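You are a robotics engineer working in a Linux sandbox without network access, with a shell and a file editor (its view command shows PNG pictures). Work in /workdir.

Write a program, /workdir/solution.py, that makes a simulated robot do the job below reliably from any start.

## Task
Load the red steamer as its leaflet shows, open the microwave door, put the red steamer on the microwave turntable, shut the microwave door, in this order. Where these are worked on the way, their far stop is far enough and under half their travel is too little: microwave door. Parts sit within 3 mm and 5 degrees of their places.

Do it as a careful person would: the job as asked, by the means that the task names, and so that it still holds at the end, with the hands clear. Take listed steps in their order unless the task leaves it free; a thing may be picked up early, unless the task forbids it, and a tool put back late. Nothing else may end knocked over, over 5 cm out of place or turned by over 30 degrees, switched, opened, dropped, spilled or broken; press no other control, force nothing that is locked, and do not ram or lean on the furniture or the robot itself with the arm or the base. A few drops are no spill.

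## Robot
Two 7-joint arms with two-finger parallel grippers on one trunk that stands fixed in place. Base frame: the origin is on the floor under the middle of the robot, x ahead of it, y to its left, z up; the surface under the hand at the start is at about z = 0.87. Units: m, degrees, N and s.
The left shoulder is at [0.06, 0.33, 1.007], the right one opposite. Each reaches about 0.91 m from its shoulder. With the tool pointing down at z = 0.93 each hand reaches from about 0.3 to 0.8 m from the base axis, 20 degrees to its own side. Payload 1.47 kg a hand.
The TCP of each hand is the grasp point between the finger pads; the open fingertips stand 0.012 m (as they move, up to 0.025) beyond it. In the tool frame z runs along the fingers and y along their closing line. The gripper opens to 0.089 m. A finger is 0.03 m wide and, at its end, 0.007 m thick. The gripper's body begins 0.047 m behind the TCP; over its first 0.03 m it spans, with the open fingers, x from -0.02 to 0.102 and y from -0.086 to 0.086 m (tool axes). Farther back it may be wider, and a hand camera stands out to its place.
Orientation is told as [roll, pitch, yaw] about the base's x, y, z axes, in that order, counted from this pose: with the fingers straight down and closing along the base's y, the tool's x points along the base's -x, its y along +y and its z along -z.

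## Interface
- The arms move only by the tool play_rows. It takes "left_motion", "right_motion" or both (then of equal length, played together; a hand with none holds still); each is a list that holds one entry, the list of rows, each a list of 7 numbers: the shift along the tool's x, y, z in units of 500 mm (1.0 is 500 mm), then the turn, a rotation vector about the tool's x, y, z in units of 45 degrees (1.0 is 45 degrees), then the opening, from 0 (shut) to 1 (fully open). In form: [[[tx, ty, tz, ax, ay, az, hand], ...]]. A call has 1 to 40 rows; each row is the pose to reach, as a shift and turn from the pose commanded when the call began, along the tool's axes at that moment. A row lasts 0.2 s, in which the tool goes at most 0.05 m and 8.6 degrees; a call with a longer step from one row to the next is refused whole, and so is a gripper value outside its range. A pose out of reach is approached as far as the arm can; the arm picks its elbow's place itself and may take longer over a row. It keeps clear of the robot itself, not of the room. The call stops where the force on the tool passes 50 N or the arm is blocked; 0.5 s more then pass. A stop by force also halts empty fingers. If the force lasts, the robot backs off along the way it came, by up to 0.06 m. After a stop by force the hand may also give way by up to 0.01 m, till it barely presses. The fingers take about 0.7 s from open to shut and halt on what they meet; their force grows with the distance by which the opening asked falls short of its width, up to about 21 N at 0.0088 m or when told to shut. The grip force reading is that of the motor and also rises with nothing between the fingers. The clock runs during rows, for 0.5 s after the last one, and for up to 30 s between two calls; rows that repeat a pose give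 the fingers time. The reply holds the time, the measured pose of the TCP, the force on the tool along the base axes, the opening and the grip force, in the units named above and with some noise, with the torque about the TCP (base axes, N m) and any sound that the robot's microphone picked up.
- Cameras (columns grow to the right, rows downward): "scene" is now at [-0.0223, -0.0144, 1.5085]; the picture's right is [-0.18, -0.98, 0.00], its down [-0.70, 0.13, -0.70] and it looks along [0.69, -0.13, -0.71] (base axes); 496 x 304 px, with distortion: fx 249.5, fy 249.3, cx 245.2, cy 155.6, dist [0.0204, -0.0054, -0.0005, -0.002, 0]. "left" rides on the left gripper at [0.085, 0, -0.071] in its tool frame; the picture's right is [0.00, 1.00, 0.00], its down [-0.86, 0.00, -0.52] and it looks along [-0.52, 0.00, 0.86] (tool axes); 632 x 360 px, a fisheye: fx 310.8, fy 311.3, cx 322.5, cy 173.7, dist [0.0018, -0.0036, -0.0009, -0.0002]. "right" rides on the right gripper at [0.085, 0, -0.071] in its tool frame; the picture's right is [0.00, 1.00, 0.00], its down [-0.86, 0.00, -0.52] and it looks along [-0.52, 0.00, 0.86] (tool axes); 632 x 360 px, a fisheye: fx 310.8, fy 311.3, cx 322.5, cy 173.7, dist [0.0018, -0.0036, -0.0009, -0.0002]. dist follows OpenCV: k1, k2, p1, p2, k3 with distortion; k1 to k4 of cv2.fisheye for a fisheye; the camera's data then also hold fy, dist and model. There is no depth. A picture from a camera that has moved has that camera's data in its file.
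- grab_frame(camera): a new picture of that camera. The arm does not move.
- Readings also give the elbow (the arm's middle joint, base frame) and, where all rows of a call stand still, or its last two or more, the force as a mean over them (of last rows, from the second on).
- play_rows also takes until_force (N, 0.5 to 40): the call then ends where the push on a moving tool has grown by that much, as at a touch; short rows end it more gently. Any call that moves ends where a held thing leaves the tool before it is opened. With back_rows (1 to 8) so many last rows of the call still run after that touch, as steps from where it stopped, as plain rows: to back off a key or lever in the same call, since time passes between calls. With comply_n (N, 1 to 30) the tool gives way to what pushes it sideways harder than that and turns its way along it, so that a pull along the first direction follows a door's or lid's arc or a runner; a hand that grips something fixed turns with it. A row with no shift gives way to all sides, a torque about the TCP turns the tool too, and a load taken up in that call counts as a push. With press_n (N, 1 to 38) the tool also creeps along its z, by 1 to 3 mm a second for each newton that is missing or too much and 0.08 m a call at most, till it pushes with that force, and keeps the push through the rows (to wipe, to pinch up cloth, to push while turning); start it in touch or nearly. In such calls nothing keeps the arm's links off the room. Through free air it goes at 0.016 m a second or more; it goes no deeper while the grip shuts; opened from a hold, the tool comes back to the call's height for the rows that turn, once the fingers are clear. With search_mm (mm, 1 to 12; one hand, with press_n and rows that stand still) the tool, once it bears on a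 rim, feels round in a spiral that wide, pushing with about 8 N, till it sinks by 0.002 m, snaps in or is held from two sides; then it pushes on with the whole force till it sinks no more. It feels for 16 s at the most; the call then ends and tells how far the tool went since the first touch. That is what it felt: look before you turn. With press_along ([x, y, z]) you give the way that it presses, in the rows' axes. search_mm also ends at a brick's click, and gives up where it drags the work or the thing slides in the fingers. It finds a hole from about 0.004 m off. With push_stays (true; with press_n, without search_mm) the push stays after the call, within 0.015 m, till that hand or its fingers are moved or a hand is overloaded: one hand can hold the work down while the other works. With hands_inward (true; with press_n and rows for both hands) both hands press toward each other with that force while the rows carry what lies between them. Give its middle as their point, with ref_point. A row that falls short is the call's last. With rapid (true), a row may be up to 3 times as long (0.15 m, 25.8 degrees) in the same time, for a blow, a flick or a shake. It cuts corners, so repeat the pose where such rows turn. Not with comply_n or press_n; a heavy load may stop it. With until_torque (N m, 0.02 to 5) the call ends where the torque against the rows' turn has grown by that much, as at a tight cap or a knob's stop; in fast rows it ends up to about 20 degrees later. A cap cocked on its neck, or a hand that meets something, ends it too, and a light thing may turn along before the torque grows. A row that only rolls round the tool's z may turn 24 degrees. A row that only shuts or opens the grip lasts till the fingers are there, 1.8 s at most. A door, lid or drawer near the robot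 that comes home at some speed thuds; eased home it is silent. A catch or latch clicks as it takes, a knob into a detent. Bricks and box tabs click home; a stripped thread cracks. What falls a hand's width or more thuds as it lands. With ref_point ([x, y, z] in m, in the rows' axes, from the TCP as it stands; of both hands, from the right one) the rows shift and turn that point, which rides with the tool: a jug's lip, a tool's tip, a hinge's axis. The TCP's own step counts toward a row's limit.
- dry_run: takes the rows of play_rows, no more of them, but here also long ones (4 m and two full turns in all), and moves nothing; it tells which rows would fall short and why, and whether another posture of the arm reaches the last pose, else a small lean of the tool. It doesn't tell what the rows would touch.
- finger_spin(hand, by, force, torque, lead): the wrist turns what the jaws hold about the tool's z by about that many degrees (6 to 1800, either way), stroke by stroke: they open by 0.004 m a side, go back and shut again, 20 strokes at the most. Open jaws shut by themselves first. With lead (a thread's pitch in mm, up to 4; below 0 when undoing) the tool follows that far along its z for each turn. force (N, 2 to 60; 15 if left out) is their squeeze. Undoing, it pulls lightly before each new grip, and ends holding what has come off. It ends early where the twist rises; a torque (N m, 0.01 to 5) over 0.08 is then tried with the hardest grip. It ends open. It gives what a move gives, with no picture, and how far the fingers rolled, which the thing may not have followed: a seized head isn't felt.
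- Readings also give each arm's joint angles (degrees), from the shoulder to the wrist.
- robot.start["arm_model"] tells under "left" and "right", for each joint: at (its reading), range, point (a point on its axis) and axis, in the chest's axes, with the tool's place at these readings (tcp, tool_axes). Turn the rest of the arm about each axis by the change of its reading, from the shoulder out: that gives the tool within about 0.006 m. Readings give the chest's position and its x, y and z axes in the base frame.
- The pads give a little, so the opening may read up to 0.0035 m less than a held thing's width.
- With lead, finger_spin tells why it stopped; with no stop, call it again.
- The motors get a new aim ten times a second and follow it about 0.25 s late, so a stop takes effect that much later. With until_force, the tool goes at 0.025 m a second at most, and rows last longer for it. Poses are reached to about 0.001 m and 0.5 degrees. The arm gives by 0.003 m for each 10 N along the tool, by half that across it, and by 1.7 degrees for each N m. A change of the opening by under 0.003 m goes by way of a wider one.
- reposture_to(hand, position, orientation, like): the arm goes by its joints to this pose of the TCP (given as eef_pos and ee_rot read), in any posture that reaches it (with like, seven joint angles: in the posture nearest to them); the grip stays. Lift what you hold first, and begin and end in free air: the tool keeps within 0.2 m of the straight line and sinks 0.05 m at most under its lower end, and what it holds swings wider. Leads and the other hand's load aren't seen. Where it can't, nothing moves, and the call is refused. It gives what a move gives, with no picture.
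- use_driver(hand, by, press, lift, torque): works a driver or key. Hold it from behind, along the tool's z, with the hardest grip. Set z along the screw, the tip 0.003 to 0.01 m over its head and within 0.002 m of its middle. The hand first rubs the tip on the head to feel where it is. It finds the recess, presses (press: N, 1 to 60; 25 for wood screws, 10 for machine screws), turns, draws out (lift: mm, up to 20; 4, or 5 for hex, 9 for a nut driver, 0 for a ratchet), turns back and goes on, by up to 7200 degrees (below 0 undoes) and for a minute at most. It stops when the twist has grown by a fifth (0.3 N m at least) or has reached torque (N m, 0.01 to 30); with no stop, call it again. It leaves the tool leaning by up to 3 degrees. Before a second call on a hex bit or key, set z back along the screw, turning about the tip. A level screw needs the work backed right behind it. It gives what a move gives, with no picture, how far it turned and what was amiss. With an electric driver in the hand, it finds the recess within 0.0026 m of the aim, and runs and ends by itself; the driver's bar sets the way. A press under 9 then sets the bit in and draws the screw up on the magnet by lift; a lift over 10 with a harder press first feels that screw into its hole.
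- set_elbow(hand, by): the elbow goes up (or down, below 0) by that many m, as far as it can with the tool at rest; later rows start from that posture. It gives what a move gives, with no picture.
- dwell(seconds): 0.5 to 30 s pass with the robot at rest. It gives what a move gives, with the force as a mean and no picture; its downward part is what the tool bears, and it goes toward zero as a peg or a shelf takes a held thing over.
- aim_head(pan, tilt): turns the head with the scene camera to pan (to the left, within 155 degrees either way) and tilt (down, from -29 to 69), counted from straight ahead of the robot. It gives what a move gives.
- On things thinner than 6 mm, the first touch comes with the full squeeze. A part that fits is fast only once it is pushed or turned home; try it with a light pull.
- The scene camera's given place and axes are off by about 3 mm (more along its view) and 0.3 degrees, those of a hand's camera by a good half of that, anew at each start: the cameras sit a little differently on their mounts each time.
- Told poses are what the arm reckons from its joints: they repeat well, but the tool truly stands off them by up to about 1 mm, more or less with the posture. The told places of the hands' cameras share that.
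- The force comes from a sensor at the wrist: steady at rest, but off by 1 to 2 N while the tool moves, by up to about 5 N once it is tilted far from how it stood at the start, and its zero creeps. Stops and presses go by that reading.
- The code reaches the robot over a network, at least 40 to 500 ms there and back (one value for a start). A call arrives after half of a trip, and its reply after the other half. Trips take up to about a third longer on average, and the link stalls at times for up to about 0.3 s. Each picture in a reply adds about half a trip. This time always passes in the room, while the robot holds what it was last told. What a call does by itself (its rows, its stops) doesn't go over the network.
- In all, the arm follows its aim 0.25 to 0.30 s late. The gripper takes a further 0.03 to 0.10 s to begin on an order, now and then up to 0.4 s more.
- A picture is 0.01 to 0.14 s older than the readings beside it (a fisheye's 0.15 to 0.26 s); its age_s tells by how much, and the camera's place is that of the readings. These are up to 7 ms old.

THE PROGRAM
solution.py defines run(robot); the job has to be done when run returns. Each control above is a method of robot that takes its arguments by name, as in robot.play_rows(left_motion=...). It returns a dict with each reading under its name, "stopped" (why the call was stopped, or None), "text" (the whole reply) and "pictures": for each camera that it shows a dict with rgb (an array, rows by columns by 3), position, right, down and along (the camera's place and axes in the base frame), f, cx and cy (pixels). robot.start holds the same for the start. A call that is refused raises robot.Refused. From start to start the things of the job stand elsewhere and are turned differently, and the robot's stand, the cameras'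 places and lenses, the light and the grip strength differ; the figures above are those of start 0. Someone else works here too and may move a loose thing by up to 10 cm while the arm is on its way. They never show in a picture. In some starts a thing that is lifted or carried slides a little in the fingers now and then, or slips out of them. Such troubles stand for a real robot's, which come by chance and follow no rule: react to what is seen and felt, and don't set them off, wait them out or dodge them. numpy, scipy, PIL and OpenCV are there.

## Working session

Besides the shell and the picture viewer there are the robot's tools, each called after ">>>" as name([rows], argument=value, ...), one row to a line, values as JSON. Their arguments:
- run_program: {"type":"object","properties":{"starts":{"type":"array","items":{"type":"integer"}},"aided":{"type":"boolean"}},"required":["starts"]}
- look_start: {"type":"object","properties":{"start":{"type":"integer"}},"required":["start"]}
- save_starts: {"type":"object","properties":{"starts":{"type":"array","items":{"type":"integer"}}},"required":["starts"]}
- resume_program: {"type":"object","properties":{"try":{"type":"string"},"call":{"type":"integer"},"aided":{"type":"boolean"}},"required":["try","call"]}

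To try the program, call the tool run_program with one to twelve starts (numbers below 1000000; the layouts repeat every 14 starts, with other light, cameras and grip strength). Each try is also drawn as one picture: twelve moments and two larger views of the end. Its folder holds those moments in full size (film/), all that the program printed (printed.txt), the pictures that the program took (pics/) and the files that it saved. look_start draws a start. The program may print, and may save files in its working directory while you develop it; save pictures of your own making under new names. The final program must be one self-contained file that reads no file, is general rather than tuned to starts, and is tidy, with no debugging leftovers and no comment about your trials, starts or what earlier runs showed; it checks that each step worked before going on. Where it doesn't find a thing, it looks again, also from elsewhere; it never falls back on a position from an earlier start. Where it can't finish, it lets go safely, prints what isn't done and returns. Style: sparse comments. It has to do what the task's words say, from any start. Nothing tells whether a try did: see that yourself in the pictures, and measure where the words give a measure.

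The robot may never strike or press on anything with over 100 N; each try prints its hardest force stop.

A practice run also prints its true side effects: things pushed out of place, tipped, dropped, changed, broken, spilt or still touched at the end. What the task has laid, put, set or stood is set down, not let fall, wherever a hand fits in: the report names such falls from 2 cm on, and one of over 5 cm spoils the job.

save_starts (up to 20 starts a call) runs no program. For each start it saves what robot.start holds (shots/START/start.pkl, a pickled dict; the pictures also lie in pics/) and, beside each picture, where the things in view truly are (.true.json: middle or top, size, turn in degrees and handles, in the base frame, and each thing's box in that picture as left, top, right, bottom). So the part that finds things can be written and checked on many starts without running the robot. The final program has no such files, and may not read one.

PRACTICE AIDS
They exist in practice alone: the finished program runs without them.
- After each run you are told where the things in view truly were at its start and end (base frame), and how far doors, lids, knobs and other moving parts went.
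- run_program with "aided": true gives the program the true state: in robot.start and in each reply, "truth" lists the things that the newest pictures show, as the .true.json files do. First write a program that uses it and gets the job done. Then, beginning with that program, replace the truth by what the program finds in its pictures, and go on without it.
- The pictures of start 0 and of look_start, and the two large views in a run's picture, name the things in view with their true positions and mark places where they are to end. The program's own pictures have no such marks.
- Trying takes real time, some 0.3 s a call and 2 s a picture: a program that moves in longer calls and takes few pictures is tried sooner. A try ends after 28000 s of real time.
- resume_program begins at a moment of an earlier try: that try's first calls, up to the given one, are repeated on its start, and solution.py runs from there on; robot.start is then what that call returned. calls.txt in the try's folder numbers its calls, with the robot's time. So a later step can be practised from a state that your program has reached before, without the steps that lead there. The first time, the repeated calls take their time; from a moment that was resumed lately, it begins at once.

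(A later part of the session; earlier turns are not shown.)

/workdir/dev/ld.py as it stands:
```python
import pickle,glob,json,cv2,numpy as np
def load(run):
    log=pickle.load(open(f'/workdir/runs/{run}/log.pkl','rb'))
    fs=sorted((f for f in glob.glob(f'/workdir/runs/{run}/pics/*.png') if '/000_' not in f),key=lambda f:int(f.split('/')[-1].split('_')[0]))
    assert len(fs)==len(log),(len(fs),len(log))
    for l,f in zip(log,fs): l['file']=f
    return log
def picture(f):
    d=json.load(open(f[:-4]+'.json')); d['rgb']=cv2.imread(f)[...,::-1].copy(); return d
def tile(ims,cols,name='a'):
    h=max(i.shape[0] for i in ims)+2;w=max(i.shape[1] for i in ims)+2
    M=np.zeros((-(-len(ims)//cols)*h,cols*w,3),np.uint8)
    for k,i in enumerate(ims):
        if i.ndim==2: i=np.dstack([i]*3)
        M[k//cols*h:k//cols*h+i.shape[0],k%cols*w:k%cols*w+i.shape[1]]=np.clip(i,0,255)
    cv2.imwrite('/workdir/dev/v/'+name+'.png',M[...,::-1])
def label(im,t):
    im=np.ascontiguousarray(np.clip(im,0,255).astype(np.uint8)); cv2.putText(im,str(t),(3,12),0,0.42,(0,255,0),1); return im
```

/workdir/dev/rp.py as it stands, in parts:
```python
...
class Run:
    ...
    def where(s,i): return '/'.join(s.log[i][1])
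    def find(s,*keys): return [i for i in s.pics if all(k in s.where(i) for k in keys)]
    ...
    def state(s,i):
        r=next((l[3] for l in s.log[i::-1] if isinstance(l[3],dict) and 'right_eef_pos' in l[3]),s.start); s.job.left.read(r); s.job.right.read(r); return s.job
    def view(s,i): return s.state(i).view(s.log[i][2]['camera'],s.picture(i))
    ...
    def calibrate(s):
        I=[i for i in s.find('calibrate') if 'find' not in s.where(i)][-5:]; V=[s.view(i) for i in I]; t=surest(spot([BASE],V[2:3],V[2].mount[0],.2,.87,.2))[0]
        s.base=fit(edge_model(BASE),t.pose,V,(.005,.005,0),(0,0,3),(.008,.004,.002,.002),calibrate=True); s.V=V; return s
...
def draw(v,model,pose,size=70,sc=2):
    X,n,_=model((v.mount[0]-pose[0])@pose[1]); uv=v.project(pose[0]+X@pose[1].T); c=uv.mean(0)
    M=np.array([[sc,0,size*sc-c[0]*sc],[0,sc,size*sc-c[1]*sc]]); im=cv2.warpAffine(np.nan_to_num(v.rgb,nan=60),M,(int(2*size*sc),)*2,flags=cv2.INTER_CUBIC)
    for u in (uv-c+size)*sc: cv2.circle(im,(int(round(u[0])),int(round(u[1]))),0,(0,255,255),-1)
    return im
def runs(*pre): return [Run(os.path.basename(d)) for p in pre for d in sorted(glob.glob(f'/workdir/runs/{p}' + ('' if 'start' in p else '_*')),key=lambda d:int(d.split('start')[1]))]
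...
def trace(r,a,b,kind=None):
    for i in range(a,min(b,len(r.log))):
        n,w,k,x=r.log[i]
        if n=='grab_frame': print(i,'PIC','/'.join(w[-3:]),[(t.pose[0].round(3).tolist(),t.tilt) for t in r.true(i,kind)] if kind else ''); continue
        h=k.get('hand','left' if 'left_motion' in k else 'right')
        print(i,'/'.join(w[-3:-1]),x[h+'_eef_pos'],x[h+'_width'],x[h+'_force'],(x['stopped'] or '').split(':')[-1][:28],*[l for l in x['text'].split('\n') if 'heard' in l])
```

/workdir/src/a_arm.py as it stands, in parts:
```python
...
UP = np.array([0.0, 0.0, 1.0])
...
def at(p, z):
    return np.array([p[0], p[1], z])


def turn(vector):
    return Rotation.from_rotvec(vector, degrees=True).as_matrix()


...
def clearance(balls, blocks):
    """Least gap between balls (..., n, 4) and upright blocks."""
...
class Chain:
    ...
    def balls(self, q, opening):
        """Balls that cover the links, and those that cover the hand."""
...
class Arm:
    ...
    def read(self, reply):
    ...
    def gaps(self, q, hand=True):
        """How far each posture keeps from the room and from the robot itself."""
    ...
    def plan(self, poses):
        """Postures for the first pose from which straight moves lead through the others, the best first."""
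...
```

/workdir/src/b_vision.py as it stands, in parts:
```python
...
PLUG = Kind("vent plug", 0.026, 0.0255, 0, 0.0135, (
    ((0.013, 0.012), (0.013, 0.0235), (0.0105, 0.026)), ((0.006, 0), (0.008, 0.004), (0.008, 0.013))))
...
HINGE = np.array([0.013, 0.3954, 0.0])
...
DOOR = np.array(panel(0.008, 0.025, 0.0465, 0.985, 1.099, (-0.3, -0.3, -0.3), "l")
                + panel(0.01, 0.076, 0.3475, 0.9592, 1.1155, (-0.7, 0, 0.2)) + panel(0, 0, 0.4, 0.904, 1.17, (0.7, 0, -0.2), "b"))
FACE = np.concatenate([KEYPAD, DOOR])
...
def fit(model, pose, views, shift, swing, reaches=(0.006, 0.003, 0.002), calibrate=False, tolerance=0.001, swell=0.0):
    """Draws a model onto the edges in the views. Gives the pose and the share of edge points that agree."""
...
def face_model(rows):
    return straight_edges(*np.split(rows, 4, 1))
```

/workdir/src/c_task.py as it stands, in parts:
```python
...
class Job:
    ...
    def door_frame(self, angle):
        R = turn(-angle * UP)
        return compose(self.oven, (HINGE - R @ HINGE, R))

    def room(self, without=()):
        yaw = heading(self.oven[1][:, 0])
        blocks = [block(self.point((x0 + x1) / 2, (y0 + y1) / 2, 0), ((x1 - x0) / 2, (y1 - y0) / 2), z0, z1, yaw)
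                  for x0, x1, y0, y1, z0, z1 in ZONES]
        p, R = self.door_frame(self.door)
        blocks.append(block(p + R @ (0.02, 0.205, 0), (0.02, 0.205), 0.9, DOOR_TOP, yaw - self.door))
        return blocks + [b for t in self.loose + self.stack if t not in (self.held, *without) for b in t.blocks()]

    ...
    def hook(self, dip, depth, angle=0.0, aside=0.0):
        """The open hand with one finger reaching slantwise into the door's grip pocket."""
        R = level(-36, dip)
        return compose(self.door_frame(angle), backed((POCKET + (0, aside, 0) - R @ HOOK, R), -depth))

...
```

```bash
cd /workdir; export OMP_NUM_THREADS=1; cat dev/story.py; cat dev/sim.py; cat > /tmp/a.py <<'E'
exec(open('/workdir/dev/rp.py').read())
r=Run('026_start111')
for i in range(432,len(r.log)):
    n,w,k,x=r.log[i]
    if isinstance(x,str): print(i,n,'/'.join(w[1:]),'REFUSED',x,{a:np.round(b,2) if not isinstance(b,str) else b for a,b in k.items()}); continue
    if 'right_eef_pos' not in x: print(i,n); continue
    print(i,n,'/'.join(w[1:]),k.get('hand',''),'L',x['left_eef_pos'],x['left_joint angles'],'R',x['right_eef_pos'],x['right_joint angles'],x['stopped'])
E
python3 /tmp/a.py; cat runs/026_start111/printed.txt
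```

```text
exec(open('/workdir/dev/rp.py').read())
KEY={'survey':'S','examine':'e','recheck':'r','pick':'P','put':'T','put_back':'B','lower':'L','let_go':'o','calibrate':'c','measure_microwave':'m','measure_edge':'g','see_door':'d','unlatch':'U','push_door':'D','in_hand':'h','look':'l'}
TOP=('prepare','place_base','add_layer','fill','add_plug','open_door','carry_in','centre_steamer','shut_door','stand_back')
for r in runs(*sys.argv[1:]):
    s='';last=None;top=None
    for i,(n,w,k,x) in enumerate(r.log):
        t=next((a for a in w if a in TOP),None)
        if t!=top: s+=f' |{t}@{i} '; top=t; last=None
        c=[KEY[a] for a in w if a in KEY]; c=[a for a in c if a!='l'] or c; c='B' if 'B' in c else c[-1] if c else '.'
        if c!=last: s+=c; last=c
        if n=='grab_frame' and c in 'erl': last=None
        if isinstance(x,str): s+=f'[REFUSED@{i}]'; continue
        if x.get('stopped') and not ('left the tool' in x['stopped'] and .03<x['right_width']<.036) and 'push' not in x['stopped'] and not ('until_force' in k and 'force' in x['stopped']): s+=f"[{x['stopped'].split(':')[-1][:22]}@{i}]"
        for l in x['text'].split('\n'):
            if 'heard' in l: s+=f'[{l[7:20]}@{i}]'
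    print(r.name,s)
"""kinematic dry test of the task layer with perception replaced by the truth"""
import sys,json,glob,time,traceback
for f in ('src/a_arm.py','src/b_vision.py','src/c_task.py','dev/fake.py'): exec(compile(open('/workdir/'+f).read(),f,'exec'))
np.set_printoptions(suppress=True,linewidth=170,precision=3)
NAMES={'red steamer':BASE,'green steamer basket':GREEN,'white steamer basket':WHITE,'red steamer lid':LID,'corn piece':CORN,'dumpling':DUMPLING,'white vent plug':PLUG}
def layout(n):
    T={}
    for f in glob.glob(f'/workdir/shots/{n}/pics/*.true.json'):
        for t in json.load(open(f))['things']: T[(t['name'],tuple(t.get('centre',t.get('top'))))]=t
    o=at(np.array([t for t in T.values() if t['name']=='microwave door'][0]['pivot'])-[.634,.351,0],0); W=[]
    for t in T.values():
        if t['name'] in NAMES:
            k=NAMES[t['name']]; ya=t['yaw']+90; c=np.array(t['centre'])+(0.022*unit(ya) if k is BASE else 0)
            if t['tilt']>45: R=turn(180*UP)@turn(90*unit(90)); W.append(Thing(k,(c-R[:,2]*k.height/2,R)))
            else: W.append(Thing(k,(at(c,t['foot_top_z'][0]),turn(ya*UP))))
    return o,W
def setup(n):
    o,W=layout(n); r=Fake(n); r.aim_head=lambda **k:None; j=Job(r)
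    R=turn(OVEN_YAW*UP); j.oven=(o+[.634,.351,0]-R@HINGE,R); j.site=(o+[.2997,-.313,.87],turn(-90*UP)); j.loose=W; j.view=lambda *a:None
    return j
OVEN_YAW=-.95
def move(j,t,places):
    t0=time.time(); c=j.choose(t,places); tag='direct'
    for k,sp in enumerate(j.spare_places(t)):
        if not c: c=j.choose(t,sp); tag='spare%d'%k
    if not c: raise Trouble('no choice '+t.kind.name)
    g,r=c; A=j.right; B=j.room([t])[2:]
    gg,gr=hand_gaps([g],t.kind.width+.014,B)[0],hand_gaps([r],t.kind.width+.006,B)[0]
    lean=np.degrees(np.arccos(min(1,-g[1][2,2])))
    if tag!='direct' or lean>1 or gg<.007 or gr<.003: print('  ',t.kind.name,tag,t.middle,'lean',round(lean),'gaps',round(gg,4),round(gr,4),'yaw',round(heading(g[1][:,1])+90),round(heading(r[1][:,1])+90),'cpu',round(time.time()-t0,1))
    j.look(t.middle+t.kind.height/2*UP,.17 if t.kind.solids else .21); A.grip(t.kind.width+.014); A.travel(backed(g,.06),g,raised(g,.075)); A.opening=t.kind.width; A.move(*g); hold=compose(inverse(t.pose),g); j.held=t; A.load=moved(t.balls(),*inverse(hold)); A.move(*raised(g,.07))
    ab=raised(r,.075); A.travel(*[(ab[0]+d*(not t.kind.solids and t.kind is not BASE),ab[1]) for d in (.1*j.site[1][:,0],-.06*at(ab[1][:,0],0))],ab,r,backed(r,.06)); A.move(*r); t.pose=compose(r,inverse(hold)); j.held=None; A.load=EMPTY; A.move(*backed(r,.06)); j.look(t.middle+.02*UP)
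    return tag=='direct'
def load_all(j):
    j.park(j.left)
    for x,y in SURVEY: j.look(j.point(x,y,COUNTER),.31)
    b=[t for t in j.loose if t.kind is BASE][0]
    for d,a in ((0.2, -110), (0.26, -55), (0.2, 0), (0.26, 55), (0.2, 110)): j.look(b.middle,d,a)
    for y, z, around in ((0.22, 1.03, -25), (0.01, 1.08, -45), (0.01, 0.99, -10)): j.look(j.point(0,y,z),.24,around,(85,70))
    site=j.site
    def on(kind,places):
        t=[t for t in j.loose if t.kind is kind][0]
        for k in range(3):
            if move(j,t,places): j.loose.remove(t); j.stack.append(t); return t
        raise Trouble('loop')
    top=on(BASE,[site])
    for t in list(j.loose):
        if t.kind.solids and np.abs(t.middle-site[0]).max()<HALF+t.radius+.055: move(j,t,[])
    for kind,food in ((GREEN,CORN),(WHITE,DUMPLING)):
        top=on(kind,[nest(top)]); free=seats(top)
        while free: t=on(food,free); free=[s for s in free if norm(s[0]-t.pose[0])>.002]
    top=on(LID,[nest(top)]); on(PLUG,[raised(top.pose,.016)])
if __name__=='__main__':
  for n in map(int,sys.argv[1:]):
    t=time.time(); j=setup(n); print('layout',n)
    try:
        load_all(j); seq=iter([18,90,0]); j.see_door=lambda *a:(a and print('  hook',a),next(seq))[1]; j.open_door(); print('  door',j.door); j.recheck=lambda:j.look(j.stack[-1].middle)
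        g=j.right.grip; j.right.grip=lambda w:g(w or .02); fit=lambda m,p,*a,**k:(p,1); j.carry_in(); j.centre_steamer(); j.shut_door(); print('  door',j.door)
    except Trouble as e: print('TROUBLE',e, [f.name for f in traceback.extract_tb(e.__traceback__)])
    print('  cpu',round(time.time()-t))
432 grab_frame
433 reposture_to open_door/park/travel/swing_to right L [0.2601, 0.3198, 1.3903] [6.0, -8.0, -2.2, 39.5, -0.3, 148.5, -26.6] R [0.3299, -0.6001, 1.2004] [-44.8, -13.0, -0.3, 91.8, 0.2, 101.2, -4.9] None
434 aim_head open_door  L [0.2601, 0.3198, 1.3903] [6.0, -8.0, -2.2, 39.5, -0.3, 148.5, -26.6] R [0.3302, -0.5997, 1.2004] [-44.7, -13.1, -0.3, 91.8, 0.2, 101.2, -4.9] None
435 play_rows open_door/unlatch/grip/play  L [0.2601, 0.3198, 1.3903] [6.0, -8.0, -2.2, 39.5, -0.3, 148.5, -26.6] R [0.3302, -0.5997, 1.2004] [-44.7, -13.1, -0.3, 91.8, 0.2, 101.2, -4.9] None
436 reposture_to open_door/unlatch/travel/swing_to right L [0.2601, 0.3198, 1.3903] [6.0, -8.0, -2.2, 39.5, -0.3, 148.5, -26.6] R [0.3312, -0.5996, 1.2512] [-44.3, -30.9, -0.4, 107.1, -0.2, 78.7, -4.6] None
437 reposture_to open_door/unlatch/travel/swing_to right L [0.2601, 0.3198, 1.3903] [6.0, -8.0, -2.2, 39.5, -0.3, 148.5, -26.6] R [0.5718, -0.371, 1.2349] [-1.9, 6.9, 25.4, 84.5, -62.6, 100.9, 55.6] None
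438 reposture_to open_door/unlatch/travel/swing_to REFUSED it found no way there; nothing moved {'hand': 'right', 'position': array([0.52, 0.1 , 1.25]), 'orientation': array([-99.81,  65.  ,  43.27]), 'like': array([  41.79,   44.46,   50.06,   62.28, -125.05,  122.61,  116.52])}
439 reposture_to open_door/unlatch/travel/swing_to right L [0.2601, 0.3198, 1.3903] [6.0, -8.0, -2.2, 39.5, -0.3, 148.5, -26.6] R [0.5718, -0.3713, 1.2461] [-1.6, 7.3, 25.4, 82.4, -63.0, 101.9, 54.3] None
440 reposture_to open_door/unlatch/travel/swing_to REFUSED it found no way there; nothing moved {'hand': 'right', 'position': array([0.52, 0.1 , 1.25]), 'orientation': array([168.07,  89.98, -48.85]), 'like': array([  41.84,   43.42,   50.18,   61.55, -120.5 ,  121.23,   92.72])}
441 reposture_to open_door/unlatch/travel/swing_to REFUSED it found no way there; nothing moved {'hand': 'right', 'position': array([0.52, 0.1 , 1.3 ]), 'orientation': array([168.01,  89.99, -48.9 ]), 'like': array([  46.4 ,   44.41,   48.5 ,   50.99, -124.62,  118.93,   84.12])}
442 reposture_to open_door/unlatch/travel/swing_to REFUSED it found no way there; nothing moved {'hand': 'right', 'position': array([0.52, 0.1 , 1.26]), 'orientation': array([-162.35,   90.  ,  -19.27]), 'like': array([  51.98,   38.66,   29.49,   58.64, -106.49,  113.75,   93.63])}
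443 reposture_to open_door/unlatch/travel/swing_to right L [0.2598, 0.3203, 1.3903] [5.9, -8.1, -2.2, 39.6, -0.4, 148.5, -26.6] R [0.4806, -0.0682, 1.286] [30.8, 14.1, 38.7, 85.7, -90.1, 120.9, 81.1] None
444 reposture_to open_door/unlatch/travel/swing_to right L [0.26, 0.3201, 1.3903] [6.0, -8.0, -2.2, 39.5, -0.4, 148.5, -26.6] R [0.5186, 0.103, 1.0298] [48.3, 47.9, 30.3, 77.0, -100.3, 115.6, 121.6] None
445 play_rows open_door/unlatch/settle/move/play  L [0.2601, 0.3198, 1.3903] [6.0, -8.0, -2.2, 39.5, -0.3, 148.5, -26.6] R [0.5679, 0.066, 1.0305] [42.3, 44.7, 28.6, 81.6, -101.2, 109.2, 122.5] None
446 play_rows open_door/unlatch/settle/move/play  L [0.2601, 0.3198, 1.3903] [6.0, -8.0, -2.2, 39.5, -0.3, 148.5, -26.6] R [0.5666, 0.0656, 1.0305] [42.3, 44.5, 28.6, 81.9, -101.1, 109.3, 122.6] None
447 play_rows open_door/unlatch/touch/play  L [0.2601, 0.3198, 1.3903] [6.0, -8.0, -2.2, 39.5, -0.3, 148.5, -26.6] R [0.6001, 0.0417, 1.0296] [37.4, 44.0, 29.2, 83.1, -103.4, 106.0, 122.5] None
448 play_rows open_door/unlatch/play  L [0.2601, 0.3199, 1.3903] [6.0, -8.0, -2.2, 39.5, -0.3, 148.5, -26.6] R [0.4749, 0.0698, 1.0297] [54.1, 54.8, 28.0, 63.7, -92.6, 131.6, 121.2] None
449 play_rows open_door/unlatch/move/play  L [0.2601, 0.3198, 1.3903] [6.0, -8.0, -2.2, 39.5, -0.3, 148.5, -26.6] R [0.4343, 0.1267, 1.0295] [67.1, 68.5, 23.3, 38.4, -98.0, 134.7, 109.8] None
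450 grab_frame
451 grab_frame
452 reposture_to stand_back/park/travel/swing_to left L [0.2601, 0.3198, 1.3903] [6.0, -8.0, -2.2, 39.5, -0.3, 148.5, -26.6] R [0.4344, 0.1267, 1.0296] [67.0, 68.5, 23.3, 38.5, -98.0, 134.7, 109.8] None
453 reposture_to stand_back/park/travel/swing_to left L [0.2601, 0.3198, 1.3903] [6.0, -8.0, -2.2, 39.5, -0.3, 148.5, -26.6] R [0.4344, 0.1267, 1.0296] [67.0, 68.5, 23.3, 38.5, -98.0, 134.7, 109.8] None
Stopped: the right arm finds no way to [ 0.33 -0.6   1.2 ]. Not done: open the door, put the steamer in, centre it on the turntable, shut the door.
```

```bash
cd /workdir; export OMP_NUM_THREADS=1; cat dev/fake.py; cat > /tmp/a.py <<'E'
exec(open('/workdir/dev/rp.py').read())
def prep(r):
    j=r.job; R=turn(-.95*UP); j.oven=(at(r.o,0)+[.634,.351,0]-R@HINGE,R); j.site=(at(r.o,0)+[.2997,-.313,.87],turn(-90*UP)); return j
for r in runs('026'):
    I=[i for i in range(len(r.log)) if 'unlatch' in r.where(i)]
    if not I: continue
    j=prep(r); r.state(I[0])
    paths = {dip: [j.hook(dip, *stop) for stop in ((-0.08, 0), (0.021, 0), (0.021, 18), (-0.05, 18))] for dip in (0, 10, 20)}
    print(r.name,r.o.round(3),[(arm.side,dip,round(p[0][0],4),p[0][1].round().tolist()) for arm in (j.left,j.right) for dip in paths for p in [arm.plan(paths[dip])] if p])
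r=Run('026_start111'); j=prep(r); r.state(451); j.door=18
A=j.right; print(A.gaps(A.q[None]))
links,palm=A.chain.balls(A.q,A.width)
for k,b in enumerate(j.room()): print(k,clearance(links,[b]),clearance(palm,[b]))
print(j.see_door)
for i in (450,451): print(r.log[i][3].get('truth'))
E
python3 /tmp/a.py
```

```text
import pickle
class Fake:
    class Refused(Exception): pass
    def __init__(s, n=1, q=None, things=()):
        s.start=pickle.load(open(f'/workdir/shots/{n}/start.pkl','rb')); s.things=things
        s.C={k:Chain(s.start,k) for k in ('left','right')}
        s.q={k:np.array(s.start[k+'_joint angles']) for k in s.C}; s.q.update(q or {}); s.w={k:SPAN for k in s.C}
        s.start.update(s.reply())
    def reply(s):
        r={'stopped':None,'text':''}
        for k,C in s.C.items():
            p,R=C.fk(s.q[k])[:2]
            r.update({k+'_eef_pos':p[0],k+'_ee_rot':Rotation.from_matrix(R[0]@DOWN).as_euler('xyz',degrees=True),k+'_joint angles':s.q[k],k+'_width':s.w[k],k+'_force':[0,0,-7.5*(abs(s.w[k]-.02)<1e-4)]})
        return r
    def play_rows(s,**kw):
        for k,C in s.C.items():
            if k+'_motion' in kw:
                p,R=C.fk(s.q[k])[:2]; p,R=p[0],R[0]
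                for r in np.array(kw[k+'_motion'][0]):
                    q,ok=C.ik(p+R@r[:3]*.5,R@turn(r[3:6]*45),s.q[k][None],20); s.q[k]=q[0]; s.w[k]=r[6]*SPAN
                    if not ok[0]: print('SHORT',k)
        return s.reply()
    def reposture_to(s,hand,position,orientation,like): s.q[hand]=np.array(like); return s.reply()
    def dwell(s,seconds): return s.reply()
    def grab_frame(s,camera): return {'truth':s.things}
026_start98 [0. 0. 0.] [('left', 20, np.float64(0.0857), [48.0, -2.0, -15.0, 145.0, -6.0, -33.0, 4.0]), ('right', 0, np.float64(0.0915), [50.0, 28.0, 15.0, 103.0, -89.0, 102.0, 131.0]), ('right', 10, np.float64(0.0916), [49.0, 23.0, 15.0, 102.0, -81.0, 95.0, 125.0]), ('right', 20, np.float64(0.0916), [46.0, 18.0, 15.0, 100.0, -73.0, 89.0, 119.0])]
026_start99 [0. 0. 0.] [('left', 20, np.float64(0.0858), [48.0, -2.0, -15.0, 145.0, -6.0, -33.0, 3.0]), ('right', 0, np.float64(0.0915), [50.0, 28.0, 15.0, 103.0, -89.0, 102.0, 131.0]), ('right', 10, np.float64(0.0916), [49.0, 23.0, 15.0, 102.0, -81.0, 95.0, 125.0]), ('right', 20, np.float64(0.0917), [46.0, 18.0, 15.0, 99.0, -73.0, 89.0, 119.0])]
026_start100 [0. 0. 0.] [('left', 20, np.float64(0.0856), [48.0, -2.0, -15.0, 145.0, -6.0, -33.0, 3.0]), ('right', 0, np.float64(0.0915), [50.0, 28.0, 15.0, 103.0, -89.0, 102.0, 131.0]), ('right', 10, np.float64(0.0916), [49.0, 23.0, 15.0, 102.0, -81.0, 95.0, 125.0]), ('right', 20, np.float64(0.0916), [46.0, 18.0, 15.0, 100.0, -73.0, 89.0, 119.0])]
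026_start101 [0.  0.1 0. ] [('left', 0, np.float64(0.058), [20.0, -14.0, 0.0, 152.0, 158.0, 50.0, -165.0]), ('left', 10, np.float64(0.0831), [23.0, -18.0, 0.0, 145.0, 152.0, 30.0, -157.0]), ('left', 20, np.float64(0.0921), [28.0, -17.0, 0.0, 137.0, 137.0, 13.0, -141.0]), ('right', 0, np.float64(0.0665), [26.0, 76.0, 80.0, 81.0, -155.0, 141.0, 102.0]), ('right', 10, np.float64(0.0561), [26.0, 68.0, 80.0, 78.0, -137.0, 136.0, 107.0]), ('right', 20, np.float64(0.0634), [25.0, 62.0, 80.0, 74.0, -123.0, 130.0, 109.0])]
026_start102 [0. 0. 0.] [('left', 20, np.float64(0.0857), [48.0, -2.0, -15.0, 145.0, -6.0, -33.0, 3.0]), ('right', 0, np.float64(0.0915), [50.0, 28.0, 15.0, 103.0, -89.0, 102.0, 131.0]), ('right', 10, np.float64(0.0916), [49.0, 23.0, 15.0, 102.0, -81.0, 95.0, 125.0]), ('right', 20, np.float64(0.0916), [46.0, 18.0, 15.0, 100.0, -73.0, 89.0, 119.0])]
026_start104 [0.  0.1 0. ] [('left', 0, np.float64(0.058), [20.0, -14.0, 0.0, 152.0, 158.0, 50.0, -165.0]), ('left', 10, np.float64(0.0832), [23.0, -18.0, 0.0, 145.0, 152.0, 30.0, -157.0]), ('left', 20, np.float64(0.0921), [28.0, -17.0, 0.0, 137.0, 137.0, 13.0, -141.0]), ('right', 0, np.float64(0.0667), [26.0, 76.0, 80.0, 81.0, -155.0, 141.0, 102.0]), ('right', 10, np.float64(0.0562), [26.0, 68.0, 80.0, 78.0, -137.0, 136.0, 107.0]), ('right', 20, np.float64(0.0632), [25.0, 62.0, 80.0, 74.0, -123.0, 130.0, 109.0])]
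026_start105 [0.05 0.15 0.  ] [('left', 0, np.float64(0.0903), [25.0, -8.0, -15.0, 146.0, 145.0, 53.0, -159.0]), ('left', 10, np.float64(0.0919), [13.0, -12.0, 0.0, 140.0, 137.0, 36.0, -147.0]), ('left', 20, np.float64(0.0921), [18.0, -12.0, 0.0, 134.0, 119.0, 21.0, -128.0])]
026_start108 [0.05 0.05 0.  ] [('left', 0, np.float64(0.0632), [40.0, -2.0, -15.0, 139.0, 163.0, 48.0, -169.0]), ('left', 10, np.float64(0.0791), [42.0, -5.0, -15.0, 131.0, 159.0, 28.0, -164.0]), ('left', 20, np.float64(0.092), [30.0, -4.0, 0.0, 123.0, 143.0, 11.0, -146.0]), ('right', 0, np.float64(0.0916), [50.0, 41.0, 15.0, 84.0, -93.0, 102.0, 124.0]), ('right', 10, np.float64(0.0917), [49.0, 36.0, 15.0, 83.0, -85.0, 96.0, 119.0]), ('right', 20, np.float64(0.0918), [47.0, 32.0, 15.0, 80.0, -76.0, 91.0, 113.0])]
026_start109 [0. 0. 0.] [('left', 20, np.float64(0.0856), [48.0, -2.0, -15.0, 145.0, -6.0, -33.0, 4.0]), ('right', 0, np.float64(0.0915), [50.0, 28.0, 15.0, 103.0, -89.0, 102.0, 131.0]), ('right', 10, np.float64(0.0916), [49.0, 23.0, 15.0, 102.0, -81.0, 95.0, 125.0]), ('right', 20, np.float64(0.0917), [46.0, 19.0, 15.0, 99.0, -73.0, 89.0, 119.0])]
026_start110 [0. 0. 0.] [('left', 20, np.float64(0.0855), [48.0, -2.0, -15.0, 145.0, -6.0, -33.0, 4.0]), ('right', 0, np.float64(0.0915), [50.0, 28.0, 15.0, 103.0, -89.0, 102.0, 131.0]), ('right', 10, np.float64(0.0916), [49.0, 23.0, 15.0, 102.0, -81.0, 95.0, 125.0]), ('right', 20, np.float64(0.0917), [46.0, 18.0, 15.0, 100.0, -73.0, 89.0, 119.0])]
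026_start111 [0.  0.1 0. ] [('left', 0, np.float64(0.058), [20.0, -14.0, 0.0, 152.0, 158.0, 50.0, -165.0]), ('left', 10, np.float64(0.0831), [23.0, -18.0, 0.0, 145.0, 152.0, 30.0, -157.0]), ('left', 20, np.float64(0.0921), [28.0, -17.0, 0.0, 137.0, 137.0, 13.0, -141.0]), ('right', 0, np.float64(0.0665), [26.0, 76.0, 80.0, 81.0, -155.0, 141.0, 102.0]), ('right', 10, np.float64(0.0561), [26.0, 68.0, 80.0, 78.0, -137.0, 136.0, 107.0]), ('right', 20, np.float64(0.0634), [25.0, 62.0, 80.0, 74.0, -123.0, 130.0, 109.0])]
[0.0239]
0 [0.1458] [0.1125]
1 [0.1356] [0.2763]
2 [0.206] [0.265]
3 [0.2409] [0.1261]
4 [0.4367] [0.3501]
5 [0.528] [0.3806]
6 [0.5469] [0.3994]
7 [0.3635] [0.4824]
8 [0.4438] [0.6212]
9 [0.4699] [0.5467]
10 [0.6134] [0.626]
11 [0.6809] [0.9365]
12 [0.1802] [0.0324]
<bound method Job.see_door of <__main__.Job object at 0x7fcdb0c4cbb0>>
[{'name': 'red steamer', 'centre': [0.292, -0.191, 0.885], 'size': [0.14, 0.184, 0.03], 'yaw': -179.0, 'tilt': 0, 'foot_top_z': [0.87, 0.9], 'handles': [[0.292, -0.119, 0.887]]}, {'name': 'green steamer basket', 'centre': [0.292, -0.212, 0.919], 'size': [0.14, 0.14, 0.05], 'yaw': -89.0, 'tilt': 0, 'foot_top_z': [0.894, 0.944]}, {'name': 'corn piece', 'centre': [0.258, -0.246, 0.92], 'size': [0.041, 0.041, 0.032], 'yaw': -9.0, 'tilt': 0, 'foot_top_z': [0.904, 0.936]}, {'name': 'corn piece', 'centre': [0.259, -0.181, 0.92], 'size': [0.041, 0.041, 0.032], 'yaw': -165.0, 'tilt': 0, 'foot_top_z': [0.904, 0.936]}, {'name': 'corn piece', 'centre': [0.325, -0.246, 0.92], 'size': [0.041, 0.041, 0.032], 'yaw': -150.0, 'tilt': 0, 'foot_top_z': [0.904, 0.936]}, {'name': 'white steamer basket', 'centre': [0.291, -0.213, 0.963], 'size': [0.14, 0.14, 0.05], 'yaw': 1.0, 'tilt': 0, 'foot_top_z': [0.938, 0.988]}, {'name': 'dumpling', 'centre': [0.323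, -0.247, 0.963], 'size': [0.036, 0.036, 0.03], 'yaw': 55.0, 'tilt': 0, 'foot_top_z': [0.948, 0.978]}, {'name': 'dumpling', 'centre': [0.324, -0.18, 0.963], 'size': [0.036, 0.036, 0.03], 'yaw': -169.0, 'tilt': 0, 'foot_top_z': [0.948, 0.978]}, {'name': 'dumpling', 'centre': [0.257, -0.18, 0.963], 'size': [0.036, 0.036, 0.03], 'yaw': 139.0, 'tilt': 0, 'foot_top_z': [0.948, 0.978]}, {'name': 'dumpling', 'centre': [0.258, -0.246, 0.963], 'size': [0.036, 0.036, 0.03], 'yaw': -89.0, 'tilt': 0, 'foot_top_z': [0.948, 0.978]}, {'name': 'red steamer lid', 'centre': [0.29, -0.213, 0.996], 'size': [0.14, 0.14, 0.028], 'yaw': 1.0, 'tilt': 0, 'foot_top_z': [0.982, 1.01]}, {'name': 'white vent plug', 'centre': [0.29, -0.213, 1.011], 'size': [0.026, 0.026, 0.026], 'yaw': -96.0, 'tilt': 0, 'foot_top_z': [0.998, 1.024]}, {'name': 'microwave door', 'centre': [0.574, 0.263, 1.039], 'handles': [[0.501, 0.103, 1.034]], 'moves': 'turns', 'axis': [0.0, 0.0, -1.0], 'pivot': [0.634, 0.451, 1.04], 'now': 18.7, 'shut_open': [0.0, 100.0]}, {'name': 'microwave turntable', 'top': [0.792, 0.257, 0.948], 'size': [0.2, 0.2], 'yaw': -90.0}, {'name': 'seven key', 'centre': [0.615, 0.034, 1.035], 'handles': [[0.614, 0.034, 1.035]], 'moves': 'slides', 'axis': [1.0, -0.01, 0.0], 'now': -0.0, 'shut_open': [0.0, 0.001]}, {'name': 'timer key', 'centre': [0.615, 0.034, 1.014], 'handles': [[0.614, 0.034, 1.014]], 'moves': 'slides', 'axis': [1.0, -0.01, 0.0], 'now': -0.0, 'shut_open': [0.0, 0.001]}]
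[{'name': 'red steamer', 'centre': [0.292, -0.191, 0.885], 'size': [0.14, 0.184, 0.03], 'yaw': -179.0, 'tilt': 0, 'foot_top_z': [0.87, 0.9], 'handles': [[0.292, -0.119, 0.887]]}, {'name': 'green steamer basket', 'centre': [0.292, -0.212, 0.919], 'size': [0.14, 0.14, 0.05], 'yaw': -89.0, 'tilt': 0, 'foot_top_z': [0.894, 0.944]}, {'name': 'corn piece', 'centre': [0.258, -0.246, 0.92], 'size': [0.041, 0.041, 0.032], 'yaw': -9.0, 'tilt': 0, 'foot_top_z': [0.904, 0.936]}, {'name': 'corn piece', 'centre': [0.259, -0.181, 0.92], 'size': [0.041, 0.041, 0.032], 'yaw': -165.0, 'tilt': 0, 'foot_top_z': [0.904, 0.936]}, {'name': 'corn piece', 'centre': [0.325, -0.246, 0.92], 'size': [0.041, 0.041, 0.032], 'yaw': -150.0, 'tilt': 0, 'foot_top_z': [0.904, 0.936]}, {'name': 'white steamer basket', 'centre': [0.291, -0.213, 0.963], 'size': [0.14, 0.14, 0.05], 'yaw': 1.0, 'tilt': 0, 'foot_top_z': [0.938, 0.988]}, {'name': 'dumpling', 'centre': [0.323, -0.247, 0.963], 'size': [0.036, 0.036, 0.03], 'yaw': 55.0, 'tilt': 0, 'foot_top_z': [0.948, 0.978]}, {'name': 'dumpling', 'centre': [0.324, -0.18, 0.963], 'size': [0.036, 0.036, 0.03], 'yaw': -169.0, 'tilt': 0, 'foot_top_z': [0.948, 0.978]}, {'name': 'dumpling', 'centre': [0.257, -0.18, 0.963], 'size': [0.036, 0.036, 0.03], 'yaw': 139.0, 'tilt': 0, 'foot_top_z': [0.948, 0.978]}, {'name': 'dumpling', 'centre': [0.258, -0.246, 0.963], 'size': [0.036, 0.036, 0.03], 'yaw': -89.0, 'tilt': 0, 'foot_top_z': [0.948, 0.978]}, {'name': 'red steamer lid', 'centre': [0.29, -0.213, 0.996], 'size': [0.14, 0.14, 0.028], 'yaw': 1.0, 'tilt': 0, 'foot_top_z': [0.982, 1.01]}, {'name': 'white vent plug', 'centre': [0.29, -0.213, 1.011], 'size': [0.026, 0.026, 0.026], 'yaw': -96.0, 'tilt': 0, 'foot_top_z': [0.998, 1.024]}, {'name': 'microwave door', 'centre': [0.574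, 0.263, 1.039], 'handles': [[0.501, 0.103, 1.034]], 'moves': 'turns', 'axis': [0.0, 0.0, -1.0], 'pivot': [0.634, 0.451, 1.04], 'now': 18.7, 'shut_open': [0.0, 100.0]}, {'name': 'microwave turntable', 'top': [0.792, 0.257, 0.948], 'size': [0.2, 0.2], 'yaw': -90.0}, {'name': 'seven key', 'centre': [0.615, 0.034, 1.035], 'handles': [[0.614, 0.034, 1.035]], 'moves': 'slides', 'axis': [1.0, -0.01, 0.0], 'now': -0.0, 'shut_open': [0.0, 0.001]}, {'name': 'timer key', 'centre': [0.615, 0.034, 1.014], 'handles': [[0.614, 0.034, 1.014]], 'moves': 'slides', 'axis': [1.0, -0.01, 0.0], 'now': -0.0, 'shut_open': [0.0, 0.001]}]
```

```bash
cd /workdir; export OMP_NUM_THREADS=1; cat >> dev/rp.py <<'E'
def prep(r,measure=False):
    j=r.job; R=turn(-.95*UP); j.oven=(at(r.o,0)+[.634,.351,0]-R@HINGE,R); j.site=(at(r.o,0)+[.2997,-.313,.87],turn(-90*UP))
    if measure:
        r.calibrate(); V=[r.view(i) for i in r.find('measure_microwave')[-3:]]
        j.oven=fit(face_model(FACE), j.oven, V, (0.01, 0.01, 0), (0, 0, 2), (0.012, 0.006, 0.003, 0.002))[0]
    return j
E
cat > /tmp/a.py <<'E'
exec(open('/workdir/dev/rp.py').read())
ims=[]
for r in runs('026'):
    I=r.find('see_door')
    if not I: continue
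    j=prep(r,True)
    for i in I:
        if r.log[i][2]['camera']!='scene': continue
        V=[r.view(i)]+([r.view(i+1)] if i+1 in I else [])
        T=[t['now'] for t in r.log[i][3]['truth'] if t['name']=='microwave door']
        angles=np.arange(-3,45,1.)
        sh=[fit(face_model(DOOR), j.door_frame(a), V, 0, 0, (0.008,), tolerance=0.004)[1] for a in angles]
        print(r.name,i,T,angles[np.argmax(sh)],round(max(sh),2),np.round(sh[:9],2))
        if r.name.endswith('101') and T[0]<5: ims.append(draw(V[0],face_model(FACE),j.door_frame(0),110,2))
tile(ims,3)
E
python3 /tmp/a.py; grep -n "def tile" -A8 dev/ld.py
```

```text
026_start98 436 [18.3] 19.0 0.87 [0.22 0.2  0.14 0.14 0.11 0.13 0.2  0.24 0.22]
026_start99 427 [18.1] 17.0 0.77 [0.26 0.21 0.23 0.21 0.19 0.17 0.15 0.14 0.15]
026_start100 493 [17.6] 17.0 1.0 [0.27 0.23 0.22 0.19 0.22 0.22 0.19 0.17 0.16]
026_start101 464 [17.8] 18.0 0.98 [0.21 0.14 0.15 0.24 0.26 0.25 0.25 0.22 0.22]
026_start101 486 [99.6] -3.0 0.22 [0.22 0.16 0.1  0.09 0.08 0.08 0.08 0.08 0.09]
026_start101 538 [0.0] -1.0 0.67 [0.42 0.61 0.67 0.5  0.25 0.21 0.2  0.19 0.26]
026_start101 559 [0.0] -1.0 0.67 [0.43 0.59 0.67 0.5  0.25 0.21 0.2  0.2  0.25]
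026_start102 458 [17.8] 18.0 0.99 [0.2  0.21 0.19 0.16 0.16 0.14 0.15 0.2  0.22]
026_start104 548 [18.2] 18.0 0.85 [0.3  0.25 0.22 0.25 0.23 0.24 0.24 0.22 0.2 ]
026_start104 570 [99.2] -3.0 0.24 [0.24 0.21 0.21 0.1  0.08 0.06 0.06 0.06 0.07]
026_start104 622 [0.0] -1.0 0.7 [0.43 0.63 0.7  0.65 0.36 0.28 0.27 0.29 0.37]
026_start105 441 [17.9] 18.0 0.76 [0.26 0.19 0.2  0.2  0.16 0.19 0.26 0.27 0.35]
026_start105 463 [99.5] -3.0 0.33 [0.33 0.31 0.11 0.07 0.06 0.1  0.11 0.09 0.06]
026_start105 515 [0.0] 1.0 0.78 [0.37 0.31 0.3  0.67 0.78 0.74 0.58 0.42 0.28]
026_start108 445 [18.2] 19.0 0.91 [0.23 0.24 0.23 0.23 0.23 0.2  0.17 0.19 0.15]
026_start108 470 [99.3] -3.0 0.42 [0.42 0.39 0.22 0.2  0.2  0.2  0.18 0.15 0.09]
026_start108 523 [0.0] 2.0 0.91 [0.26 0.23 0.27 0.62 0.9  0.91 0.78 0.66 0.4 ]
026_start109 442 [17.9] 17.0 0.77 [0.18 0.19 0.19 0.19 0.2  0.18 0.14 0.12 0.14]
026_start110 502 [18.1] 18.0 0.99 [0.2  0.2  0.17 0.17 0.16 0.16 0.22 0.25 0.24]
026_start111 450 [18.7] 19.0 0.99 [0.31 0.25 0.23 0.2  0.14 0.14 0.15 0.17 0.24]
10:def tile(ims,cols,name='a'):
11-    h=max(i.shape[0] for i in ims)+2;w=max(i.shape[1] for i in ims)+2
12-    M=np.zeros((-(-len(ims)//cols)*h,cols*w,3),np.uint8)
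13-    for k,i in enumerate(ims):
14-        if i.ndim==2: i=np.dstack([i]*3)
15-        M[k//cols*h:k//cols*h+i.shape[0],k%cols*w:k%cols*w+i.shape[1]]=np.clip(i,0,255)
16-    cv2.imwrite('/workdir/dev/v/'+name+'.png',M[...,::-1])
17-def label(im,t):
18-    im=np.ascontiguousarray(np.clip(im,0,255).astype(np.uint8)); cv2.putText(im,str(t),(3,12),0,0.42,(0,255,0),1); return im
```

```bash
cd /workdir; export OMP_NUM_THREADS=1; cat > /tmp/a.py <<'E'
exec(open('/workdir/dev/rp.py').read())
ims=[]
for r in runs('026_start101','026_start104','026_start105','026_start108'):
    I=r.find('see_door')
    j=prep(r,True)
    print(fit(face_model(FACE), j.oven, [r.view(I[-1])], 0, 0, (0.014, 0.008,0.008), calibrate=True, tolerance=0.004)[1], j.offsets['scene'])
    for i in I:
        if r.log[i][2]['camera']!='scene': continue
        V=[r.view(i)]+([r.view(i+1)] if i+1 in I else [])
        T=[t['now'] for t in r.log[i][3]['truth'] if t['name']=='microwave door']
        angles=np.arange(-3,45,1.)
        sh=[fit(face_model(DOOR), j.door_frame(a), V, 0, 0, (0.008,), tolerance=0.004)[1] for a in angles]
        print(r.name,i,T,angles[np.argmax(sh)],round(max(sh),2),np.round(sh[:9],2))
    ims.append(draw(V[0],face_model(FACE),j.door_frame(0),110,2))
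tile(ims,2)
E
python3 /tmp/a.py
```

```text
1.0 [-0.0007 -0.0031  0.0028 -0.5015  0.3606  0.176 ]
026_start101 464 [17.8] 18.0 1.0 [0.2  0.15 0.15 0.23 0.25 0.25 0.25 0.23 0.22]
026_start101 486 [99.6] -3.0 0.23 [0.23 0.2  0.14 0.13 0.08 0.05 0.05 0.05 0.04]
026_start101 538 [0.0] 0.0 1.0 [0.46 0.65 0.93 1.   0.9  0.65 0.49 0.25 0.21]
026_start101 559 [0.0] 0.0 1.0 [0.46 0.64 0.92 1.   0.9  0.66 0.5  0.25 0.21]
1.0 [-0.0003 -0.0016  0.0018 -0.3799  0.299   0.2497]
026_start104 548 [18.2] 18.0 1.0 [0.26 0.24 0.22 0.24 0.24 0.24 0.25 0.23 0.22]
026_start104 570 [99.2] -3.0 0.18 [0.18 0.15 0.13 0.13 0.04 0.03 0.03 0.05 0.06]
026_start104 622 [0.0] 0.0 1.0 [0.48 0.63 0.92 1.   0.92 0.67 0.5  0.3  0.23]
1.0 [-0.0025 -0.0028  0.0038  0.1427 -0.0595  0.2262]
026_start105 441 [17.9] 18.0 1.0 [0.32 0.27 0.24 0.25 0.18 0.16 0.16 0.15 0.22]
026_start105 463 [99.5] -3.0 0.26 [0.26 0.12 0.08 0.09 0.11 0.09 0.08 0.05 0.03]
026_start105 515 [0.0] 0.0 1.0 [0.48 0.65 0.95 1.   0.94 0.67 0.46 0.26 0.22]
1.0 [-0.0016 -0.0043  0.0046  0.0104  0.1329  0.2987]
026_start108 445 [18.2] 18.0 1.0 [0.26 0.24 0.23 0.24 0.24 0.2  0.17 0.17 0.14]
026_start108 470 [99.3] -3.0 0.33 [0.33 0.25 0.19 0.2  0.19 0.14 0.12 0.1  0.07]
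026_start108 523 [0.0] 0.0 1.0 [0.5  0.66 0.95 1.   0.92 0.67 0.53 0.45 0.31]
```

View /workdir/dev/v/a.png

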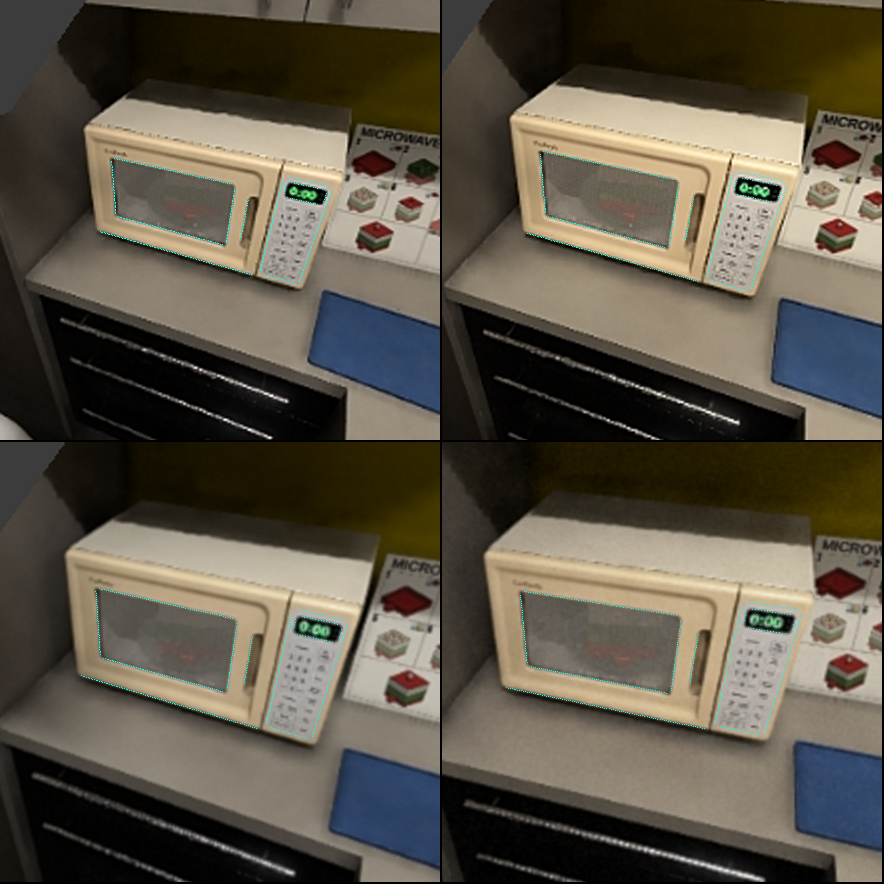

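```bash
cd /workdir; export OMP_NUM_THREADS=1; python3 dev/story.py 026_start110 026_start102; cat > /tmp/a.py <<'E'
exec(open('/workdir/dev/rp.py').read())
r=Run('026_start110')
I=[i for i in range(len(r.log)) if 'add_plug' in r.where(i)]
trace(r,I[0],I[-1],PLUG)
E
python3 /tmp/a.py
```

```text
026_start110  |prepare@0 .Secmg |place_base@42 eePTLoe |add_layer@76 ePePePePTLoePTLol |fill@164 rePTLorePTLorePTLorePTLor |add_layer@280 ePTLol |fill@314 rePTLorePTLorePTLorePTLor |add_layer@430 ePTLol |add_plug@458 rePTL[snap@482]Tor |open_door@491 .Ud.D[ the force on the tool@510][ the force on the tool@515] |stand_back@516 . |open_door@518 .D[ the force on the tool@522][ the force on the tool@525] |stand_back@526 .
026_start102  |prepare@0 .Secmg |place_base@43 eePTLoe |add_layer@76 ePTLol |fill@109 rePTLorePTLorePTLorePTLor |add_layer@226 ePreePTLol |fill@274 rePTLorePTLorePTLorePTLor |add_layer@388 ePTLol |add_plug@415 rePTL[snap@438]T[pop@441]or |open_door@447 .Ud.D[ the force on the tool@466][ the force on the tool@470] |stand_back@471 . |open_door@473 .D[ the force on the tool@477][ the force on the tool@480] |stand_back@481 .
458 look/travel [0.2644, -0.3119, 1.0854] 0.0885 [0.0, -0.9, -0.7] 
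459 PIC recheck/look/view [([0.504, -0.123, 0.87], 0)]
460 look/travel [0.4733, -0.1383, 0.9636] 0.0885 [0.2, -0.8, -0.4] 
461 PIC examine/look/view [([0.504, -0.123, 0.87], 0)]
462 pick/grip [0.4732, -0.1384, 0.9637] 0.0395 [-0.3, -1.0, -0.6] 
463 pick/grip [0.4732, -0.1384, 0.9637] 0.0395 [-0.2, -1.1, -0.5] 
464 pick/travel [0.5061, -0.1227, 0.9702] 0.0395 [-0.5, -1.4, -0.8] 
465 pick/travel [0.5056, -0.1227, 0.9705] 0.0395 [0.8, 0.1, -0.7] 
466 settle/move [0.506, -0.1217, 0.9706] 0.0395 [0.4, 0.2, -0.6] 
467 settle/move [0.506, -0.123, 0.9706] 0.0395 [0.2, 0.4, -0.4] 
468 PIC transfer/pick/view [([0.504, -0.123, 0.87], 0)]
469 pick/touch [0.5052, -0.1222, 0.9075] 0.0395 [0.6, -0.2, -0.6] 
470 settle/move [0.5063, -0.1223, 0.9076] 0.0395 [0.3, 0.1, -0.4] 
471 settle/move [0.505, -0.1219, 0.9087] 0.0395 [0.3, 0.2, -0.3] 
472 pick/grip [0.505, -0.1219, 0.9087] 0.026 [0.5, 0.2, -0.5] 
473 pick/grip [0.505, -0.1219, 0.9087] 0.026 [0.5, 0.2, -0.5] 
474 put/move [0.5051, -0.1221, 0.9784] 0.026 [0.3, 0.4, -0.6] 
475 put/travel [0.3001, -0.3085, 1.1115] 0.026 [0.3, 0.5, -0.4] 
476 PIC put/still_there/view [([0.299, -0.308, 1.074], 0)]
477 put/move [0.3005, -0.3084, 1.1118] 0.026 [0.4, 0.3, -0.5] 
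478 put/move [0.3006, -0.308, 1.0707] 0.026 [0.2, 0.4, -0.4] 
479 settle/move [0.3008, -0.3079, 1.0707] 0.026 [0.3, 0.5, -0.4] 
480 settle/move [0.3006, -0.3089, 1.0707] 0.026 [0.2, 0.2, -0.5] 
481 lower/touch [0.3003, -0.3079, 1.0505] 0.026 [0.3, 0.1, -0.3] 
482 lower/touch [0.3004, -0.3083, 1.0364] 0.026 [0.7, 0.2, 0.2]  the force on the tool chang heard: snap
483 lower/touch [0.3005, -0.3081, 1.0366] 0.026 [0.4, 0.2, 0.8]  the force on the tool chang
484 insert/touch [0.3005, -0.3082, 1.0364] 0.026 [0.2, 0.1, 0.2]  the force on the tool chang
485 insert/touch [0.3005, -0.3081, 1.0362] 0.026 [-1.9, -1.1, 14.1] 
486 let_go/grip [0.3005, -0.3081, 1.0363] 0.0315 [0.4, 0.5, -0.3] 
487 let_go/move [0.3001, -0.3082, 1.0885] 0.0315 [0.4, 0.3, -0.4] 
488 look/travel [0.2646, -0.312, 1.0857] 0.0315 [-0.1, -0.8, 0.0] 
489 look/grip [0.2649, -0.3119, 1.0853] 0.0885 [0.1, -0.6, -0.7] 
```

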